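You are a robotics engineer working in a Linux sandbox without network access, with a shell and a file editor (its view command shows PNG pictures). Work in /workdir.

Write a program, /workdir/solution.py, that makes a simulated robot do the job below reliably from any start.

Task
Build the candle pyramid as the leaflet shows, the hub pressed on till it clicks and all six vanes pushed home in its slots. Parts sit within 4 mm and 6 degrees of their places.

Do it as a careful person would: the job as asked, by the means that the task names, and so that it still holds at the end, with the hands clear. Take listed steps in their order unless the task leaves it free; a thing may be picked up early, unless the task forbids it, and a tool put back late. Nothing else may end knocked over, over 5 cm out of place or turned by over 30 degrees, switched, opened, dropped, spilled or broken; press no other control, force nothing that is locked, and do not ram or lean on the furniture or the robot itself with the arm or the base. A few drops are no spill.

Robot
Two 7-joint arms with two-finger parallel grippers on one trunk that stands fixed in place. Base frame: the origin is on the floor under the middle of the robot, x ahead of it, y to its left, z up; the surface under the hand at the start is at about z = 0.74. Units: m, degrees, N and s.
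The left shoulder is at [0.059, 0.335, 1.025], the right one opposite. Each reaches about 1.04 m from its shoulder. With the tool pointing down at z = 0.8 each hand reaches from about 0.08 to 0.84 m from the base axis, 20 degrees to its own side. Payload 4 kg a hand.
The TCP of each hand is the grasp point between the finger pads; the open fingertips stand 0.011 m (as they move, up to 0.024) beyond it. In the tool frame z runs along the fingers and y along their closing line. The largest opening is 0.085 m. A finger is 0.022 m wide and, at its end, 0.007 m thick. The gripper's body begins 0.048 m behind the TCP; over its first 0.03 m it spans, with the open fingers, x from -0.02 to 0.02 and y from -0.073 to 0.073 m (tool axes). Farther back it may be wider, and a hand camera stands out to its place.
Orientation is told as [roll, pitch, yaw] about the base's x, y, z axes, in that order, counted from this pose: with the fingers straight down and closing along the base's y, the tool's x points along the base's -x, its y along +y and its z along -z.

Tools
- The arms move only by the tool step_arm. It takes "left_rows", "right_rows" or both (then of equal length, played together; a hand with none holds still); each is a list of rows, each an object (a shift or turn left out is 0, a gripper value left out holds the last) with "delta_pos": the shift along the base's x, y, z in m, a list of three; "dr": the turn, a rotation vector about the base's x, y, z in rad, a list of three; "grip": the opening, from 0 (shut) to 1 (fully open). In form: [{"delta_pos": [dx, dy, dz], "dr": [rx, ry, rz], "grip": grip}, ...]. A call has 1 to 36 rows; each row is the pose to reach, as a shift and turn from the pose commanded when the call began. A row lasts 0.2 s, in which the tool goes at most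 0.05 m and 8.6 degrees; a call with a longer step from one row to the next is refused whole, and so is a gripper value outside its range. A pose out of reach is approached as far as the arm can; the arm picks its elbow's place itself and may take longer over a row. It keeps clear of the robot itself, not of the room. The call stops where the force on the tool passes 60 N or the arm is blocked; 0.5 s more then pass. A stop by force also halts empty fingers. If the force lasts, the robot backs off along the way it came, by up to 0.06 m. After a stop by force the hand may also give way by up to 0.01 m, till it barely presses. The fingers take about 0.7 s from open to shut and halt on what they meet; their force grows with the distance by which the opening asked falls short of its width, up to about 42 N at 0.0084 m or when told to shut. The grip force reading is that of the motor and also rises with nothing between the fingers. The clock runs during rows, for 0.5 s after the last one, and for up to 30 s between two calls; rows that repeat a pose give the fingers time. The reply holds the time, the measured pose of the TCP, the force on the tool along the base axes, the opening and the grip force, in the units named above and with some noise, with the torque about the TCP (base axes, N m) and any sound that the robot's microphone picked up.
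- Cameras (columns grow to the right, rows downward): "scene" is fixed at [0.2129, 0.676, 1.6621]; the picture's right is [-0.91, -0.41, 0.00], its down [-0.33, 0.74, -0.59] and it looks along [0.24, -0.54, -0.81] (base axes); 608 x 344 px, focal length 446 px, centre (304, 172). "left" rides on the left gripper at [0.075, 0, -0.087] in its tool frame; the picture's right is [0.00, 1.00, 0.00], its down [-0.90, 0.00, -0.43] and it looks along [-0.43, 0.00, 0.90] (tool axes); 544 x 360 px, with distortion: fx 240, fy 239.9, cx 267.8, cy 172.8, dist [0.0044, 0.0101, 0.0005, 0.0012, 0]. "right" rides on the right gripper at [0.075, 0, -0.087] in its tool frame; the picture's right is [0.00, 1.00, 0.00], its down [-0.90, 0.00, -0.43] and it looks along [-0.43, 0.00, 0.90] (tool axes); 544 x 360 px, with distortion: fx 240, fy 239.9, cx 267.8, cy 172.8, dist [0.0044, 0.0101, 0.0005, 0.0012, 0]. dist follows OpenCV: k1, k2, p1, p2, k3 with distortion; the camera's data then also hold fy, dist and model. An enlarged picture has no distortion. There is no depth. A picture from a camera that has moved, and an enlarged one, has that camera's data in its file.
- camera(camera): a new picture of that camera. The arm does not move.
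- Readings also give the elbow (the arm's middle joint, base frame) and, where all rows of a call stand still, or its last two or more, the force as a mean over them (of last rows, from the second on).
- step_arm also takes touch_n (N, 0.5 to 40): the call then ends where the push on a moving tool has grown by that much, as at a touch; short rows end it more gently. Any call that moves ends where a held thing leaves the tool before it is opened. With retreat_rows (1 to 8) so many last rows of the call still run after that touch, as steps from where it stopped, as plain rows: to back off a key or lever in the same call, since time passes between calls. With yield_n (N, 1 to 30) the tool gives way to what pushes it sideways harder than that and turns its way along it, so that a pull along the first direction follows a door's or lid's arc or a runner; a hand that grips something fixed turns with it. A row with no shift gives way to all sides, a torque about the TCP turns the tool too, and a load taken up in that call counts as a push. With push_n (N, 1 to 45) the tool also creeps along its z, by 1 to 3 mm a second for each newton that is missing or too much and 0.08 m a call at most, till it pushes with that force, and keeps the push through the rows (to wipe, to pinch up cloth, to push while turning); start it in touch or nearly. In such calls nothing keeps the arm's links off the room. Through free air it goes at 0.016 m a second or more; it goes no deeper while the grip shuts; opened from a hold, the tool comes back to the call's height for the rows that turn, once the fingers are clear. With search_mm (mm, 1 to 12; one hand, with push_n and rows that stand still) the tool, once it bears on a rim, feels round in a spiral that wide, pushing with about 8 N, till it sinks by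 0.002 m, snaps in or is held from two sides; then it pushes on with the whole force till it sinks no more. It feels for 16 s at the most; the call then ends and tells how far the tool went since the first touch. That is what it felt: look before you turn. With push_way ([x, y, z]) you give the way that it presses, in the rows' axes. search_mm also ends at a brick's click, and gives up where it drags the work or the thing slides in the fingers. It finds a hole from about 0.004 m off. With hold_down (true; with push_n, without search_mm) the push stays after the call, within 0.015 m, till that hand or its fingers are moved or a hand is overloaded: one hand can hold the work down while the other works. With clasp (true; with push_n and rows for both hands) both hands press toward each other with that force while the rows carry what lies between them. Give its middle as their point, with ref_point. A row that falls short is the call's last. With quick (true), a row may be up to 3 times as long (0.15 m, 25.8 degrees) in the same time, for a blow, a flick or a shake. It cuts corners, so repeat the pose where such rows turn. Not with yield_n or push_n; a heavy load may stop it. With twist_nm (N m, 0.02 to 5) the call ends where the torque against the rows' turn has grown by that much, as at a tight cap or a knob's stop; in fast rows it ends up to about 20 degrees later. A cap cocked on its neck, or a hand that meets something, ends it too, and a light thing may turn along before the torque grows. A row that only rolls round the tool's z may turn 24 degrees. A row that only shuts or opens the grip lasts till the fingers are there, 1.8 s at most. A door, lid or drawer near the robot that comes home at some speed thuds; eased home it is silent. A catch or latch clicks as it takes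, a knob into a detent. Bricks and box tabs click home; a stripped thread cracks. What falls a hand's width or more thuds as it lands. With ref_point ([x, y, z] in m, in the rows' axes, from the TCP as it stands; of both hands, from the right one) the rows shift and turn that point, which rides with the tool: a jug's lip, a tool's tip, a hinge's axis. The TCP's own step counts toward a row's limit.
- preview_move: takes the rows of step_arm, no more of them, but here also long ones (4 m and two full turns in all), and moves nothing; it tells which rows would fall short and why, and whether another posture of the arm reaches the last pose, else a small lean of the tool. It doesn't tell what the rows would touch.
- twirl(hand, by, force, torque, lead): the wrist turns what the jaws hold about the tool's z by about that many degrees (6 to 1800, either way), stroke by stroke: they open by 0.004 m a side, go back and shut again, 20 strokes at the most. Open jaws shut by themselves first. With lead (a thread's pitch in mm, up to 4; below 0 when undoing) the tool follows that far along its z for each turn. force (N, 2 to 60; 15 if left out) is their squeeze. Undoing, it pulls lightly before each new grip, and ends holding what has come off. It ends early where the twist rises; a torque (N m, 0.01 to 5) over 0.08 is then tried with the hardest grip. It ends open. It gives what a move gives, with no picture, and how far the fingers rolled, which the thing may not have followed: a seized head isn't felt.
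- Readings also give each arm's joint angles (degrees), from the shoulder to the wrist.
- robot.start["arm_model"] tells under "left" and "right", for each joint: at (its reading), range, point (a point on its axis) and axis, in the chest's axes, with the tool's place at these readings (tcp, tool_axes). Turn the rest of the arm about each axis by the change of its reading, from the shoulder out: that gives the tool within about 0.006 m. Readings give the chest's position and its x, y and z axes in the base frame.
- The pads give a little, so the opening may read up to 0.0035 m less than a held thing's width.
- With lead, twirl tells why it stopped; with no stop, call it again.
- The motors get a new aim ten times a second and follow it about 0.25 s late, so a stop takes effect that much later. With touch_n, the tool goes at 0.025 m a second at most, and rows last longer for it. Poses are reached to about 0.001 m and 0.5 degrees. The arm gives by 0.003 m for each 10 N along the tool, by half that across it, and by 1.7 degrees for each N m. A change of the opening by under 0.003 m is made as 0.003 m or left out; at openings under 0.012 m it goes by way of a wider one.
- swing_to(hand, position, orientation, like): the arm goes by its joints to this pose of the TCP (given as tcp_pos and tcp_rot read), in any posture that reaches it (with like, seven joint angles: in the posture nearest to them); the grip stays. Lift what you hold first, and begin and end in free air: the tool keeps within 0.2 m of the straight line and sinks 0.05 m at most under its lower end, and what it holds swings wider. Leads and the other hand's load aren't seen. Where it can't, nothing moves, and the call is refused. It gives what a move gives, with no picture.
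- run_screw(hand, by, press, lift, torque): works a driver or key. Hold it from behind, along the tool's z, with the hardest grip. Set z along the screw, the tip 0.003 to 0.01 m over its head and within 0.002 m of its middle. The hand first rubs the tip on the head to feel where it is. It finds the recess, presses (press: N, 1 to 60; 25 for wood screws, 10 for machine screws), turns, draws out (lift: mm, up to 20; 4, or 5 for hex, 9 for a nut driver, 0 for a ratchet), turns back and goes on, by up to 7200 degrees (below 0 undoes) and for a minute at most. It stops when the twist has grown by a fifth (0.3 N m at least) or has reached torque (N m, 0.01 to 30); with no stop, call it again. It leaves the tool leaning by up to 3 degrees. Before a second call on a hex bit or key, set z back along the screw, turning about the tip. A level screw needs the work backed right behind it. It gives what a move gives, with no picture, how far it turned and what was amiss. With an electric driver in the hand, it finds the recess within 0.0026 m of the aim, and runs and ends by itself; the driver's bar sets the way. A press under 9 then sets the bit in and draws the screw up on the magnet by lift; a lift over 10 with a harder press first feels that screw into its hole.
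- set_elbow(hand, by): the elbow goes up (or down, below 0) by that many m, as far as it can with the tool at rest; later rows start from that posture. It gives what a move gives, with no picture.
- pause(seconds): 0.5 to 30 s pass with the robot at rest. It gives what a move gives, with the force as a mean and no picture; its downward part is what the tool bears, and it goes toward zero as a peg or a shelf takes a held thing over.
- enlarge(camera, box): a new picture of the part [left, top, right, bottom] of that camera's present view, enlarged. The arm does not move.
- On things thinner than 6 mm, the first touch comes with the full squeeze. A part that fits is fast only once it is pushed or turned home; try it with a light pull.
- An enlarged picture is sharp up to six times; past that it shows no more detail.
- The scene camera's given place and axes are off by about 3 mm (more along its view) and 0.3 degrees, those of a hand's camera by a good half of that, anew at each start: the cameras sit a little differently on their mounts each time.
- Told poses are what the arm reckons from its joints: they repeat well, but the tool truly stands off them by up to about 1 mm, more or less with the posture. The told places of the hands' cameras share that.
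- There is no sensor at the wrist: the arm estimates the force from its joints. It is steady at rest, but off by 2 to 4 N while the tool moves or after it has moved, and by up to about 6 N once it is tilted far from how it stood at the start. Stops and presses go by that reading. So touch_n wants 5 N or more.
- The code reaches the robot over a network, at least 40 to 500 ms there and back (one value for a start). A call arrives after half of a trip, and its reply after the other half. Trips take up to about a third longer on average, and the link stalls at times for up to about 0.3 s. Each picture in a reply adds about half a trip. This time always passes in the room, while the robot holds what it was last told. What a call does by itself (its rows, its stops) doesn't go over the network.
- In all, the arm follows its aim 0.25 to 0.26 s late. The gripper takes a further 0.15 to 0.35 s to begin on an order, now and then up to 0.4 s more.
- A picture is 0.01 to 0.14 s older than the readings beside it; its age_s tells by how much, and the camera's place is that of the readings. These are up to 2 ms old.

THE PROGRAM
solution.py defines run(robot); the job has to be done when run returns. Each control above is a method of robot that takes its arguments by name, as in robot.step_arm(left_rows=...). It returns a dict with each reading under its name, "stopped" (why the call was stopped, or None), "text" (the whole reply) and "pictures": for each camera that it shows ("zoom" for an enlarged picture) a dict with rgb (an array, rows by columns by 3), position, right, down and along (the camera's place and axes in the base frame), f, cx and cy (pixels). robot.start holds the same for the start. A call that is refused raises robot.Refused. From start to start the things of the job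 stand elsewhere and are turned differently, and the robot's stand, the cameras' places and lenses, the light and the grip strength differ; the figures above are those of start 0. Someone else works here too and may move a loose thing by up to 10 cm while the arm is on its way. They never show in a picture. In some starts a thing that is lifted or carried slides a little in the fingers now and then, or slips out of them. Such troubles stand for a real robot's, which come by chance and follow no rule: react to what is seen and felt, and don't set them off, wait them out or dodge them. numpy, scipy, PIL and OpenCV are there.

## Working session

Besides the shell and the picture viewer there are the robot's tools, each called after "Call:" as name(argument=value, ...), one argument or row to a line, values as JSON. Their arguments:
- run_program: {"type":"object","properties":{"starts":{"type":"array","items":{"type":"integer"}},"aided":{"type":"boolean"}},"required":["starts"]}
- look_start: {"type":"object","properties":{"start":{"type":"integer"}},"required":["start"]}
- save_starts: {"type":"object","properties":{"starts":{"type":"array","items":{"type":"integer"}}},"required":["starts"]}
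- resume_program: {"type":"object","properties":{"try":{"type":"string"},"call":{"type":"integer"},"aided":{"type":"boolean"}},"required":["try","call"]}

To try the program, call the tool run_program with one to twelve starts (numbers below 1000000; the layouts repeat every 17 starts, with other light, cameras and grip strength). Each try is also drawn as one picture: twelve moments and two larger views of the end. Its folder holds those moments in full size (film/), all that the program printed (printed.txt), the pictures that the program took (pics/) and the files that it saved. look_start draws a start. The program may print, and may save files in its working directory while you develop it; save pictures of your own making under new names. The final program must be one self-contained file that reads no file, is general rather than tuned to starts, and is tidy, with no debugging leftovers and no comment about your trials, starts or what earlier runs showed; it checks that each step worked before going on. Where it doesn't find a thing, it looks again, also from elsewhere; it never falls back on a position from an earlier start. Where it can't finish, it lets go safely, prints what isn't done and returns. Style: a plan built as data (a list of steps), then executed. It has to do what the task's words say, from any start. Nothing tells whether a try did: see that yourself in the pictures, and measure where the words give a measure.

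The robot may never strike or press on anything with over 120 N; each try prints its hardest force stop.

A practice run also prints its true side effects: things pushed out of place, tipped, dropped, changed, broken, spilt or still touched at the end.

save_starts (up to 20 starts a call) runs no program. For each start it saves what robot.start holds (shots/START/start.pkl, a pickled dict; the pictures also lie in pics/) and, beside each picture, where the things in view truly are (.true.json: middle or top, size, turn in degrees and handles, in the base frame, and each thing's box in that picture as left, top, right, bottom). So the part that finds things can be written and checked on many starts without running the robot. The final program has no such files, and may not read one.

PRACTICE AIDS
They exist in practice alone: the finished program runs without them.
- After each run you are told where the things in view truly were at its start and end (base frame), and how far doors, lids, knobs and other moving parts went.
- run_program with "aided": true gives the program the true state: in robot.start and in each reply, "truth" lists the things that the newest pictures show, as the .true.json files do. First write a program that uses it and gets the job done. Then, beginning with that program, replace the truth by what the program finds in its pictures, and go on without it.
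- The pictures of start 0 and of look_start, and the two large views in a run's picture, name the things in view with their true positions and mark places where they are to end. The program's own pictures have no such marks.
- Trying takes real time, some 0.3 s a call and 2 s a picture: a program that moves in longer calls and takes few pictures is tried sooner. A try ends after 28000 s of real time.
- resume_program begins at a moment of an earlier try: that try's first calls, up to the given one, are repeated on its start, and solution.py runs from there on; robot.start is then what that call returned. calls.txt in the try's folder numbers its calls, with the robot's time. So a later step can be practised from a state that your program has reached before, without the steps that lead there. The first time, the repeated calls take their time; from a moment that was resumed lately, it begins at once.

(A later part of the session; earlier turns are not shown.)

View /workdir/runs/044_start93/film.png

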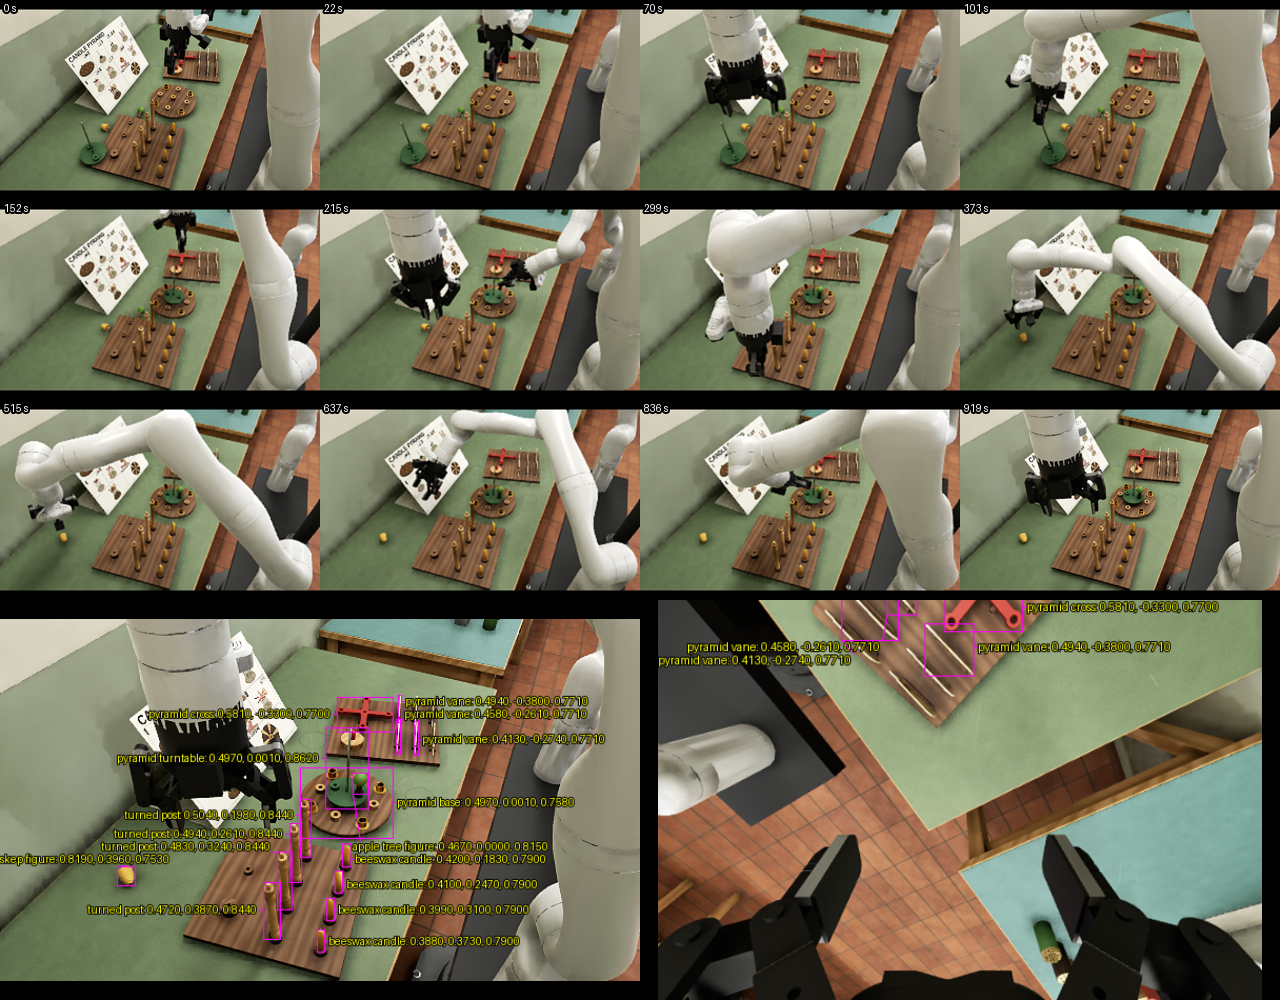

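```bash
cd /workdir && ls runs | tail -15 && wc -l src/*.py && ls runs/044_start93 && head -c 600 runs/044_start93/calls.txt
```

```text
fake_starts61
fake_starts62
fake_starts63
fake_starts65
fake_starts66
fake_starts7
fake_starts70
fake_starts71
fake_starts72
fake_starts73
fake_starts74
fake_starts77
fake_starts78
fake_starts79
fake_starts83
   289 src/s1_geometry.py
   125 src/s2_shapes.py
   224 src/s3_fit.py
   232 src/s4_search.py
   257 src/s5_arms.py
   324 src/s6_cell.py
   353 src/s7_plan.py
   675 src/s8_job.py
  2479 total
calls.txt
film
film.png
pics
printed.txt
solution.py
1 1.0 s step_arm
2 5.1 s swing_to
3 6.1 s step_arm
4 10.1 s swing_to
5 11.0 s step_arm
6 13.2 s step_arm
7 13.4 s enlarge
8 16.1 s step_arm
9 16.3 s enlarge
10 19.4 s step_arm
11 19.6 s enlarge
12 21.8 s step_arm
13 21.9 s enlarge
14 26.0 s step_arm
15 26.9 s step_arm
16 29.2 s step_arm
17 29.3 s enlarge
18 32.2 s step_arm
19 32.4 s enlarge
20 35.5 s step_arm
21 35.6 s enlarge
22 37.8 s step_arm
23 37.9 s enlarge
24 42.1 s step_arm
25 54.6 s step_arm
26 54.7 s enlarge
27 58.9 s step_arm
28 59.0 s enlarge
29 61.8 s step_arm
30 61.9 s enlarge
31 66.0 s step_arm
32 66.2 s enlarge
33 70.4 s step_a
```

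```bash
cd /workdir && cat src/s8_job.py
```

```text
# ---------------------------------------------------------------- building

PATIENCE = 12
# Shut fingers that stand no wider than this hold nothing.
EMPTY = 1.2 * MM
# The push down on the hub that keeps the base from sliding off under it while a vane is pushed in.
BEARING_DOWN = 18
# A vane that firm pushes move no farther counts as home if it is measured this near to it.
HOME = 1.4 * MM
# How far to the side of a slot's measured middle the tang is tried, one after the other.
PROBES = np.array([0, 1.1, -1.1, 2.1, -2.1, 0.5, -0.5]) * MM


def shifted_about(pose, *distances):
    return [moved(pose, [x, y, 0]) for distance in distances for x, y in ring(distance, int(distance / MM))]


def flat_between(pads, pose):
    """The pose of a vane that is pinched by its faces, to which it may have flipped over as the fingers shut on its edges."""
    normal, heart = pads[:3, 1] * np.copysign(1, pads[:3, 1] @ pose[:3, 2]), (inverse(pose) @ pads)[0, 3]
    middle = pose @ shift(heart)
    aside = (pads - middle)[:3, 3] @ normal
    if angle(normal, pose[:3, 2]) < 8 and abs(aside) < 0.004:
        return pose
    return moved(aligned(middle, normal), aside * normal) @ shift(-heart)


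class Handler(Planner):
    """Picks parts up, carries them and lets them go."""

    def holder(self):
        return next((arm for arm in self.arms if arm.held), None)

    @staticmethod
    def grasp_of(arm):
        return Grasp(inverse(arm.grip), arm.width)

    def onward(self, arm, step):
        """The way by which the arm can build in the part that it holds, if there is one. A vane has to be held by its faces."""
        if step.kind == "vane" and arm.width > GRASPS["vane"][0].width:
            return None
        return self.way_to_seat(arm, step, self.grasp_of(arm), *self.choices(step, arm.held), arm.pose, arm.joints)

    def fetch(self, step):
        """Picks up a part for the step, a stray one first, and returns the arm that holds it."""
        parts = [thing for thing in self.things if thing.kind == step.kind and not thing.built]
        for part in parts:
            if not part.sure:
                self.inspect(part)
        strays, kept = [part for part in parts if not part.host], [part for part in parts if part.host]
        for group in [[stray] for stray in strays] + [kept] * bool(kept):
            if any(self.pick_up(planner, step, group) for planner in (self.direct_plans, self.relay_plans, self.shift_plans)):
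                return self.holder()
            if group != kept and (self.failures < 6 or self.failures % 2):
                self.drag(group[0])
        if strays:
            self.clear_round(strays[0])
        (strays or kept)[0].sure = False
        raise Trouble(f"no grasp of the {step.kind} is free")

    def pick_up(self, planner, step, parts):
        """Lifts one of the parts by the best of a planner's ways, and tells whether there was one."""
        plans = [plan for arm in self.arms for plan in itertools.islice(planner(arm, step, parts), 2)]
        if plans:
            _, arm, part, grasp = min(plans, key=lambda plan: plan[0])
            self.park(self.other(arm))
            self.grasp(arm, part, grasp)
            self.lift(arm)
        return bool(plans)

    def lift(self, arm):
        """Lifts the held part. One that slides till it hangs by its thin end is put back for a better grasp."""
        part, tool, opening = arm.held, arm.pose, arm.opening
        part.origin = part.pose
        self.slide(arm, moved(tool, UP * LIFT), stride=0.008)
        self.check_hold(arm)
        if arm.opening < opening - 0.004 and not self.failures:
            self.slide(arm, tool, stride=0.005, touch_n=6)
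            part.pose, part.sure = part.origin, False
            self.let_go(arm)
            raise Trouble(f"the {part.kind} has slid in the fingers")

    def drag(self, part):
        """Draws a part that no grasp can get at into the open, if there is a way, and has the step begun anew then."""
        plans = [plan for arm in self.arms for plan in itertools.islice(self.drag_plans(arm, part), 3)]
        if plans:
            _, arm, tool, by, gone = min(plans, key=lambda plan: plan[0])
            self.park(self.other(arm))
            self.set_fingers(arm, 0)
            self.travel(arm, backed(tool, APPROACH))
            self.slide(arm, backed(tool, 0.01))
            self.slide(arm, moved(tool, -UP * 0.003), stride=0.003, touch_n=6)
            shares = np.linspace(0, 1, 4 + int(length(by) / 0.008))
            self.step({arm: [moved(arm.pose, by * share) for share in shares]}, push_n=7, push_way=[0, 0, -1])
            part.pose, part.sure = moved(part.pose, gone), False
            self.slide(arm, moved(arm.pose, UP * LIFT), stride=0.006)
            raise Trouble(f"the {part.kind} has to be grasped anew")

    def clear_round(self, part):
        """Takes the nearest part of a tray that may be in the way of a stray one aside, and has the step begun anew then."""
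        apart = {thing: length((thing.middle() - part.middle())[:2]) for thing in self.things if thing.host and not thing.built}
        for thing in sorted(apart, key=apart.get):
            if apart[thing] < 0.07 + part.shape.reach and self.pick_up(self.shift_plans, None, [thing]):
                self.set_down(self.holder())
                raise Trouble(f"the {part.kind} has to be grasped anew")

    def grasp(self, arm, part, grasp):
        self.set_fingers(arm, grasp.width + grasp.room)
        self.travel(arm, backed(part.pose @ grasp.pose, APPROACH))
        loose = freedom([2.5, 2.5, 1], [2, 2, 2], shift(*part.middle()))
        part.sure = self.measure(part, [self.look(arm, part.corners())], loose, 0.007)
        if not part.sure:
            (part.host or part).sure = False
            raise Trouble(f"the {part.kind} is not where it was")
        tool = part.pose @ grasp.pose
        self.slide(arm, backed(tool, 0.6 * APPROACH))
        if self.slide(arm, tool, touch_n=10) and length(arm.pose[:3, 3] - tool[:3, 3]) > 0.003:
            part.sure = False
            self.slide(arm, backed(tool, APPROACH))
            raise Trouble(f"something is in the way of the fingers at the {part.kind}")
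        if grasp.sink:
            self.slide(arm, moved(tool, -UP * grasp.sink))
        self.set_fingers(arm, 0)
        if not max(grasp.width - 0.009, EMPTY) < arm.opening < grasp.width + 0.006:
            part.sure = False
            self.let_go(arm)
            raise Trouble(f"the fingers missed the {part.kind}")
        arm.held, arm.grip, arm.width, arm.setbacks, part.host = part, inverse(grasp.pose), grasp.width, 0, None

    @staticmethod
    def check_hold(arm):
        if arm.opening < EMPTY:
            raise Trouble(f"the {arm.held.kind} is not in the fingers")

    def let_go(self, arm):
        """Opens the fingers a little and draws them back."""
        arm.held = None
        self.set_fingers(arm, arm.opening + ROOM_TO_LET_GO)
        self.slide(arm, backed(arm.pose, APPROACH))

    def find_in_hand(self, arm, views):
        """Measures how the held part sits in the fingers, in which it may have slid or swung."""
        part, pads = arm.held, backed(arm.pose, -0.012)
        if part.kind == "vane" and arm.opening < 2 * GRASPS["vane"][0].width:
            self.relocate(part, flat_between(pads, part.pose))
        sight = unit(part.middle() - views[0].camera[:3, 3])
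        slips = [moved(part.pose, pads[:3, 1] * aside * MM) for aside in (-1.5, 1.5, -3, 3)]
        slips += [moved(part.pose, sight * far * MM) for far in (-4, 4, -8, 8) if len(views) > 1]
        down = unit(pads[:3, 1] * pads[2, 1] - UP)
        slides = [0 * down] + [way * far * MM for way in [pads[:3, 2]] + [down] * (angle(down, pads[:3, 2]) > 20) for far in (8, 17, 26)]
        slips += [moved(pads @ turn("y", swing) @ inverse(pads) @ part.pose, by)
                  for swing, by in itertools.product(sorted(range(-45, 46, 9), key=abs), slides)]
        firm = freedom([1, 0.4, 1], [0.7, 0.6, 1], pads) if part.kind in ("post", "candle") else None
        if not self.measure(part, views, freedom([2.5, 0.5, 2.5], [1.5, 4, 2], pads), 0.007, slips, firm):
            raise Trouble(f"the {part.kind} is not seen in the fingers")

    def second_look(self, arm, views):
        """Adds the other hand's picture of the held part to the views."""
        views = self.peer(self.other(arm), arm.held, 0.04, views)
        self.park(self.other(arm))
        return views

    def hand_over(self, giver, step):
        """Passes the held part to the other hand and returns that arm, or else lays it down for a new grasp."""
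        part, taker = giver.held, self.other(giver)
        self.park(taker)
        self.find_in_hand(giver, [self.look(giver, part.corners())])
        meeting = self.meeting(giver, step, part, self.grasp_of(giver), giver.pose, giver.joints)
        if not meeting:
            self.set_down(giver)
            raise Trouble(f"the {part.kind} has to be grasped anew")
        self.play(giver, meeting[1])
        self.check_hold(giver)
        views = [self.look(giver, part.corners())]
        self.find_in_hand(giver, self.second_look(giver, views) if self.failures else views)
        self.grasp(taker, part, meeting[0])
        self.let_go(giver)
        self.park(giver)
        return taker

    def go_to_seat(self, arm, step, seats, things):
        """Carries the held part in front of the best of the seats, and returns that."""
        way = self.way_to_seat(arm, step, self.grasp_of(arm), seats, things, arm.pose, arm.joints, ahead=False)
        if not way:
            raise Trouble(f"there is no free way for the {step.kind}")
        self.play(arm, way[1])
        self.check_hold(arm)
        return way[0]

    def bring(self, arm, step, seats, things, sight):
        """Goes in front of a seat and sights it, anew if the part turns out to have slid, and returns the seat."""
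        for again in range(4):
            seat, grip = self.go_to_seat(arm, step, seats, things), arm.grip
            sight(seat, again)
            by, rotation = between(grip, arm.grip)
            if length(by) < 0.0045 and length(rotation) < 0.07:
                return seat
        raise Trouble(f"the {step.kind} keeps sliding in the fingers")

    def set_down(self, arm):
        """Lays the held part on a free place of the table."""
        part, step, things = arm.held, Step(arm.held.kind, None, [], 0.005), self.without(arm.held)
        places = next((places for places in self.spare_places(arm)
                       if self.way_to_seat(arm, step, self.grasp_of(arm), places, things, arm.pose, arm.joints, ahead=False)), None)
        if not places:
            raise Trouble(f"there is no free place for the {part.kind}")
        place = self.go_to_seat(arm, step, places, things)
        self.slide(arm, place @ inverse(arm.grip), stride=0.005, touch_n=6)
        part.sure = False
        self.let_go(arm)


class Stacker(Handler):
    """Builds in the parts that go in from above."""

    @staticmethod
    def play_of(host):
        if host.kind == "base":
            return freedom([2, 2, 0.5], [0.1, 0.1, 1], host.pose)
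        return freedom([1, 1, 0.5], [2, 2, 5], host.pose)

    def true_up(self, turntable):
        """Measures how the turntable is turned and how it leans."""
        views, start = self.look_round(turntable, 0.005), aligned(turntable.pose, UP)
        match = fit_turned("turntable", start, views, lambda pose: self.play_of(turntable), self.without(turntable), 0.006)
        if match.quality < SEEN:
            self.first("base").sure = False
            raise Trouble("the turntable is not where it was")
        self.relocate(turntable, match.pose)
        cross = self.first("cross")
        if cross.built:
            self.measure(cross, views, freedom([1, 1, 1], [0.5, 0.5, 1], cross.pose))

    def sight(self, arm, host, seat, twice):
        """Measures the held part and what takes it in one picture, and in one of the other hand's where that helps."""
        part, base = arm.held, self.first("base")
        around = carry(host.pose @ seat, [(x, y, 0.01) for x, y in ring(0.08 if part.kind in ("turntable", "cross") else 0.05, 8)])
        corners = part.corners()
        views = [self.look(arm, np.r_[corners[corners[:, 2] < corners[:, 2].min() + 0.1], around])]
        if twice or abs(unit(views[0].camera[:3, 3] - part.middle()) @ part.pose[:3, 2]) > 0.9:
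            views = self.second_look(arm, views)
        self.find_in_hand(arm, views)
        if part.kind == "hub":
            cross = self.first("cross")
            match = fit(cross.shape, cross.pose, views, freedom([2, 2, 0.5], [0.3, 0.3, 1], cross.pose), self.without(cross))
            base.sure = match.quality >= SEEN
            self.relocate(base, moved(base.pose, base.sure * (match.pose - cross.pose)[:3, 3]))
        else:
            base.sure = self.measure(host, views, self.play_of(host), 0.005, shifted_about(host.pose, 0.007))
        if not base.sure:
            raise Trouble(f"the {host.kind} is not where it was")

    def thread(self, arm, tool):
        """Slips the cross over the tip of the shaft and leads it down to the posts."""
        turntable, cross = self.first("turntable"), arm.held
        self.measure(turntable, [self.look(arm, turntable.corners())], self.play_of(turntable))
        tip = carry(turntable.pose, UP * SHAFT_TOP * MM)
        over = moved(tool, tip - carry(tool @ arm.grip, cross.shape.middle) + UP * CROSS_TOP * MM / 2)
        self.slide(arm, moved(over, UP * 0.004))
        return not (self.slide(arm, moved(over, -UP * 0.008), stride=0.003, touch_n=6)
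                    or self.slide(arm, moved(tool, UP * 0.016), stride=0.005, touch_n=8))

    def lower(self, arm, step, seat, feel):
        """Lowers the held part into its seat, and tells whether it got there.

        If told to feel, it feels round for the seat, and is content with a part that has entered and can sink by itself.
        """
        tool = self.seat_pose(step, seat) @ inverse(arm.grip)
        if not (self.thread(arm, tool) if step.kind == "cross" else self.steer(arm, moved(tool, UP * (step.depth + 0.004)), touch_n=10)):
            return False
        self.heard = ""
        self.slide(arm, moved(tool, UP * (-0.006 if step.pushes else 0.0005)), stride=0.003, touch_n=8)
        self.check_hold(arm)
        note("touch", step.kind, (arm.pose[:3, 3] - tool[:3, 3]) / MM)
        entered = (TENON * MM if step.kind == "cross" else step.depth) - 0.005
        if feel and (arm.pose - tool)[2, 3] > entered:
            self.step({arm: [arm.pose] * 8}, push_n=10, push_way=[0, 0, -1], search_mm=3)
        if (arm.pose - tool)[2, 3] > (entered if feel else min(entered, 0.006)):
            return False
        place = arm.pose
        for force in step.pushes:
            self.step({arm: [moved(place, UP * (arm.pose - place)[2, 3])] * 8}, push_n=force, push_way=[0, 0, -1])
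            note("pushed", step.kind, force, (arm.pose[:3, 3] - tool[:3, 3]) / MM, self.heard)
< truncated lines 286-392 >
...nge(strokes):
            self.step({arm: arc(yaw, first)})
            self.set_fingers(arm, KNOB - 0.003)
            self.step({arm: arc(first, first + stroke)})
            self.turn_rotor_to(hub.pose @ turn("z", stroke))
            self.set_fingers(arm, KNOB + ROOM_TO_LET_GO)
            yaw = first + stroke
        self.step({arm: arc(yaw, 0)})

    def sight_hub(self, vane):
        """Measures the hub in a picture of each hand, and returns these."""
        hub = self.first("hub")
        views = [self.look(arm, np.r_[hub.corners(), vane.corners()]) for arm in self.arms]
        self.gauge_hub(views, freedom([2, 2, 1], [1, 1, 3], hub.pose))
        return views

    def standing_out(self, vane, seat):
        """Measures how far a vane that is at its slot, or in it, is from home. One that is let go shows how the hub is turned."""
        views, hub, best = self.sight_hub(vane), self.first("hub"), None
        for yaw in (0, -5, 5, -10, 10, -15, 15) if vane.built else (0,):
            for out in (0, 6, 12, 18) if not best or best.quality < WELL_SEEN else ():
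                pose = hub.pose @ turn("z", yaw) @ seat @ shift(out * MM)
                match = fit(vane.shape, pose, views, freedom([2.5, 1, 1], [2, 3, 3], pose @ shift(0.01)), self.without(vane), 0.01)
                best = match if not best or match.quality > best.quality else best
        if best.quality < SEEN:
            raise Trouble("the vane is not at its slot")
        if vane.built:
            self.turn_rotor_to(hub.pose @ turn("z", heading(best.pose[:3, 0]) - heading((hub.pose @ seat)[:3, 0])))
        self.relocate(vane, best.pose)
        note("vane rel", (inverse(hub.pose @ seat) @ vane.pose)[:3, 3] / MM, np.degrees(between(np.eye(4), inverse(hub.pose @ seat) @ vane.pose)[1]), "%.2f" % best.quality, "yaw %.1f" % heading(hub.pose[:3, 0]))
        return (inverse(hub.pose @ seat) @ vane.pose)[0, 3]

    def strayed(self, holder):
        """How far to the side the hand on the hub is from where it took hold."""
        return (holder.pose - self.anchor)[:3, 3] * [1, 1, 0]

    def bear_down(self, holder, force):
        """Has the hand on the hub press down that hard."""
        for _ in range(3):
            missing = np.clip(force - (holder.force[2] - self.unladen), -20, 20)
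            if abs(missing) > 5:
                self.step({holder: [moved(holder.pose, -UP * missing * 0.45 * MM * share) for share in (0.25, 0.5, 0.75, 1)]})

    def press(self, arm, goal, way, limit):
        """Drives a hand toward the goal till it pushes that hard, while the other one keeps the hub in its place.

        Both arms give under the push, so they are steered against that, and are then let back together.
        The pushing hand yields to a force from the side. Returns the push that was reached.
        """
        holder, calm = self.other(arm), arm.force
        rest, given = holder.pose, {hand: np.zeros(6) for hand in self.arms}
        for _ in range(30):
            target, strayed = moved(goal, (holder.pose - rest)[:3, 3]), self.strayed(holder)
            left, push = (target - arm.pose)[:3, 3] @ way, (calm - arm.force) @ way
            note("press", "%.1f mm %.1f N" % (left / MM, push), "side %.1f" % length(np.cross(calm - arm.force, way)), "hub", strayed / MM, "down %.0f" % (holder.force[2] - self.unladen))
            if left < 0.001 or push > limit:
                break
            side, stride = arm.force - calm + push * way, min(left, 0.003)
            back = strayed * (length(strayed) > 0.0007) + way * stride / 2 * (push > 5)
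            aims = {arm: moved(target, unit(side) * 0.0005 * max(length(side) - 2.5, 0) - way * (left - stride)),
                    holder: moved(rest, (holder.pose - rest)[:3, 3] - back) if length(back) else holder.pose}
            if self.step({hand: [aim] * 2 for hand, aim in aims.items()})["stopped"]:
                given = {hand: np.zeros(6) for hand in self.arms}
                break
            for hand, aim in aims.items():
                given[hand] += np.concatenate(between(hand.pose, aim))
        if push > 4:
            back = np.r_[self.strayed(holder), 0, 0, 0]
            self.step({hand: [moved(hand.pose, *np.split(-(given[hand] + back) * share, 2)) for share in np.linspace(0.2, 1, 5)]
                       for hand in self.arms})
        note("eased", arm.force - calm, holder.force, (holder.pose - self.anchor)[:3, 3] / MM)
        self.bear_down(holder, BEARING_DOWN)
        return push

    def find_slot(self, arm, step, seat):
        """Feels for the slot with the held vane under a light push, and returns how far from home it is then."""
        vane, out = arm.held, self.way_out(step, seat)
        try:
            for aside in self.aside + PROBES:
                front = seat @ shift(step.depth + 0.0025, 0, aside)
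                for _ in range(3):
                    if length((vane.pose - self.seat_pose(step, front))[:3, 3]) > 0.0008:
                        self.steer(arm, self.seat_pose(step, front) @ inverse(arm.grip))
                        self.find_in_hand(arm, self.sight_hub(vane))
                note("TRY", aside / MM, (inverse(self.seat_pose(step, seat)) @ vane.pose)[:3, 3] / MM)
                for force in (10, 19):
                    self.press(arm, self.seat_pose(step, front) @ shift(-0.011) @ inverse(arm.grip), -out, force)
                    self.check_hold(arm)
                    left = self.standing_out(vane, seat)
                    if left < step.depth - 0.005:
                        self.aside = (self.aside + (inverse(self.seat_pose(step, seat)) @ vane.pose)[2, 3]) / 2 + 0.1 * MM
                        return left
                    if left > step.depth - 0.002:
                        break
            raise Trouble("the vane does not go into its slot")
        except Trouble:
            self.slide(arm, moved(arm.pose, out * 0.025))
            raise

    def push_home(self, arm, step, seat, left):
        """Pushes the vane on as far as the grip bears, and then by its end with the shut fingers."""
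        vane, out, flaw = arm.held, self.way_out(step, seat), "a vane's last millimetres"
        self.press(arm, moved(arm.pose, -out * (left + 0.004)), -out, 29)
        arm.held, vane.host, vane.built, vane.pose = None, self.first("hub"), True, self.seat_pose(step, seat)
        self.flaws.append(flaw)
        self.set_fingers(arm, arm.width + ROOM_TO_LET_GO)
        self.slide(arm, moved(arm.pose, out * 0.065))
        left = self.standing_out(vane, seat)
        self.set_fingers(arm, 0)
        for attempt, force in enumerate(step.pushes):
            route = self.route(arm, *vane.pose @ shift(0.008) @ [*np.roll(PUSHERS[:3], -attempt, axis=0), *PUSHERS[3:]])
            if not route:
                break
            self.play(arm, route)
            push = self.press(arm, moved(arm.pose, -vane.pose[:3, 0] * (left + 0.022)), -vane.pose[:3, 0], force)
            self.slide(arm, moved(arm.pose, vane.pose[:3, 0] * 0.02))
            before, left = left, self.standing_out(vane, seat)
            if push > 22 and (left < 0.0005 or (attempt and before - 0.0004 < left < HOME)):
                break
        vane.pose = self.seat_pose(step, seat)
        if left < HOME:
            self.flaws.remove(flaw)

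    def slot_in(self, arm, step):
        """One hand turns a free slot toward the other and holds the hub, while that one pushes its vane home."""
        hub, vane, holder, way = self.first("hub"), arm.held, self.other(arm), self.onward(arm, step)
        if not way:
            raise Trouble("there is no free way for the vane")
        if arm.sign * arm.pose[1, 3] < 0:
            self.park(arm)
        station = heading(self.way_out(step, way[0]))
        self.take_knob(holder, self.counter_hold(arm, step, way[0])[1])
        turns = [(wrapped(station - heading(self.way_out(step, seat))), seat) for seat in self.free_seats(step)]
        degrees, slot = min(turns, key=lambda option: abs(option[0]))
        self.turn_rotor(holder, degrees)
        self.set_fingers(holder, 0)
        self.unladen = holder.force[2]
        try:
            self.bear_down(holder, BEARING_DOWN)
            self.anchor = holder.pose
            self.gauge_hub([self.look(holder, hub.corners())], freedom([1.5, 1.5, 0.5], [0.5, 0.5, 3], hub.pose))
            seat = self.bring(arm, step, [slot @ own for own in SYMMETRIES["vane"]], self.without(vane),
                              lambda *_: self.find_in_hand(arm, self.sight_hub(vane)))
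            arm.grip = arm.grip @ inverse(seat) @ slot
            vane.pose = arm.pose @ arm.grip
            self.push_home(arm, step, slot, self.find_slot(arm, step, slot))
        finally:
            self.bear_down(holder, 0)
            self.let_go(holder)

    def line_up(self):
        """Turns the finished rotor till the figures stand in line with two posts, as the leaflet shows them."""
        holds = {arm: self.on_knob(arm, range(0, 360, 30)) for arm in self.arms}
        arm = min(holds, key=lambda arm: holds[arm][0])
        self.park(self.other(arm))
        self.park(arm)
        self.take_knob(arm, holds[arm][1])
        self.turn_rotor(arm, wrapped(heading(self.first("base").pose[:3, 0]) - heading(self.first("turntable").pose[:3, 0]), 90))
        self.let_go(arm)
        self.gauge_rotor(arm)

    def look_over(self):
        """Checks from all round that the parts still sit where they were built in."""
        fence, views = Thing("fence", self.first("base").pose, Shape([Lathe("wood", [(0, 125), (250, 145)])])), []
        for arm in self.arms:
            self.park(arm)
        self.things.append(fence)
        try:
            for arm in self.arms:
                views = self.peer(arm, fence, 0, self.peer(arm, fence, 0, views))
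                self.park(arm)
        finally:
            self.things.remove(fence)
        self.measure(self.first("turntable"), views, self.play_of(self.first("turntable")))
        for part in [thing for thing in self.things if thing.kind in ("tree", "skep", "candle", "vane") and views]:
            if self.is_gone(part, views) and self.is_gone(part, self.look_round(part, 0.02)):
                self.things.remove(part)
                raise Trouble(f"a {part.kind} has left its seat")

    def is_gone(self, part, views):
        """Whether the views show the place of a built part without it, however its carrier has turned."""
        axis = part.host.pose
        for yaw in sorted(range(-20, 21, 4), key=abs) if part.kind != "candle" else (0,):
            pose = axis @ turn("z", yaw) @ inverse(axis) @ part.pose
            match = fit(part.shape, pose, views, freedom([2] * 3, [2] * 3, pose), self.without(part), 0.007)
            note("audit", part.kind, yaw, "%.2f" % match.quality, match.count)
            if match.quality > 0.27 or match.count < 60:
                return False
        return True

    # ---- the whole job

    def to_do(self):
        """The steps of the plan that are not done."""
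        built = collections.Counter(thing.kind for thing in self.things if thing.built)
        return [step for k, step in enumerate(PLAN) if [other.kind for other in PLAN[:k]].count(step.kind) >= built[step.kind]]

    def stage(self):
        return self.surveyed, len(self.to_do())

    def take_stock(self):
        """Looks for the base or a tray that may have been moved, and for the parts that have gone astray."""
        missing = collections.Counter(step.kind for step in PLAN) - collections.Counter(thing.kind for thing in self.things)
        doubtful = [thing for thing in self.things if thing.kind in FURNITURE and not thing.sure]
        views = self.overview() if missing or doubtful else []
        for thing in doubtful:
            self.locate(thing, views)
        for kind in missing.elements():
            self.spot(kind, views)

    def give_up_on(self, part):
        """A part that slipped out close to where it was picked up is looked for there first; else it is struck from the model."""
        if part.origin is not None and length((part.pose - part.origin)[:3, 3]) < 0.06:
            part.pose, part.sure, part.origin = part.origin, False, None
        else:
            self.things.remove(part)

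    def recover(self, wanted):
        """Takes note of a lost part and takes both hands out of the way.

        A held part is laid down unless it is of the wanted kind, and also if its grasp keeps giving trouble.
        """
        for arm in self.arms:
            if arm.held:
                self.set_fingers(arm, 0)
                if arm.opening < EMPTY or self.other(arm).held:
                    part, arm.held = arm.held, None
                    if self.other(arm).held is not part:
                        self.give_up_on(part)
        for arm in sorted(self.arms, key=lambda arm: bool(arm.held)):
            arm.setbacks += 1
            if arm.held and (arm.held.kind != wanted or arm.setbacks > 3):
                self.set_down(arm)
            elif not arm.held and arm.opening < WIDEST - 0.02:
                self.set_fingers(arm, arm.opening + ROOM_TO_LET_GO)
            self.park(arm)

    def carry_out(self, step):
        self.take_stock()
        if step.host == "turntable":
            self.true_up(self.first("turntable"))
        arm = self.holder() or self.fetch(step)
        if not self.onward(arm, step):
            arm = self.hand_over(arm, step)
        (self.slot_in if step.host == "hub" else self.build_in)(arm, step)

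    def work(self):
        """Works through the plan till it is done, or till one step has failed too often."""
        failures, trouble = collections.Counter(), None
        while failures[self.stage()] < PATIENCE:
            steps, stage = self.to_do(), self.stage()
            self.failures = failures[stage]
            try:
                if trouble:
                    self.recover(steps[0].kind if steps else None)
                trouble = None
                if not self.surveyed:
                    self.survey()
                elif steps:
                    self.carry_out(steps[0])
                else:
                    self.take_stock()
                    self.line_up()
                    self.look_over()
                    return
            except Trouble as latest:
                trouble = latest
                failures[stage] += 1
        print(f"Given up: {trouble}.")

    def finish(self):
        """Leaves the hands empty and clear."""
        for _ in range(3):
            with contextlib.suppress(Trouble):
                return self.recover(None)


def run(robot):
    builder = Builder(robot)
    builder.work()
    builder.finish()
    left = collections.Counter(step.kind for step in builder.to_do())
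    if left or builder.flaws:
        print("Not done:", ", ".join([f"{count} x {kind}" for kind, count in left.items()] + builder.flaws))
```

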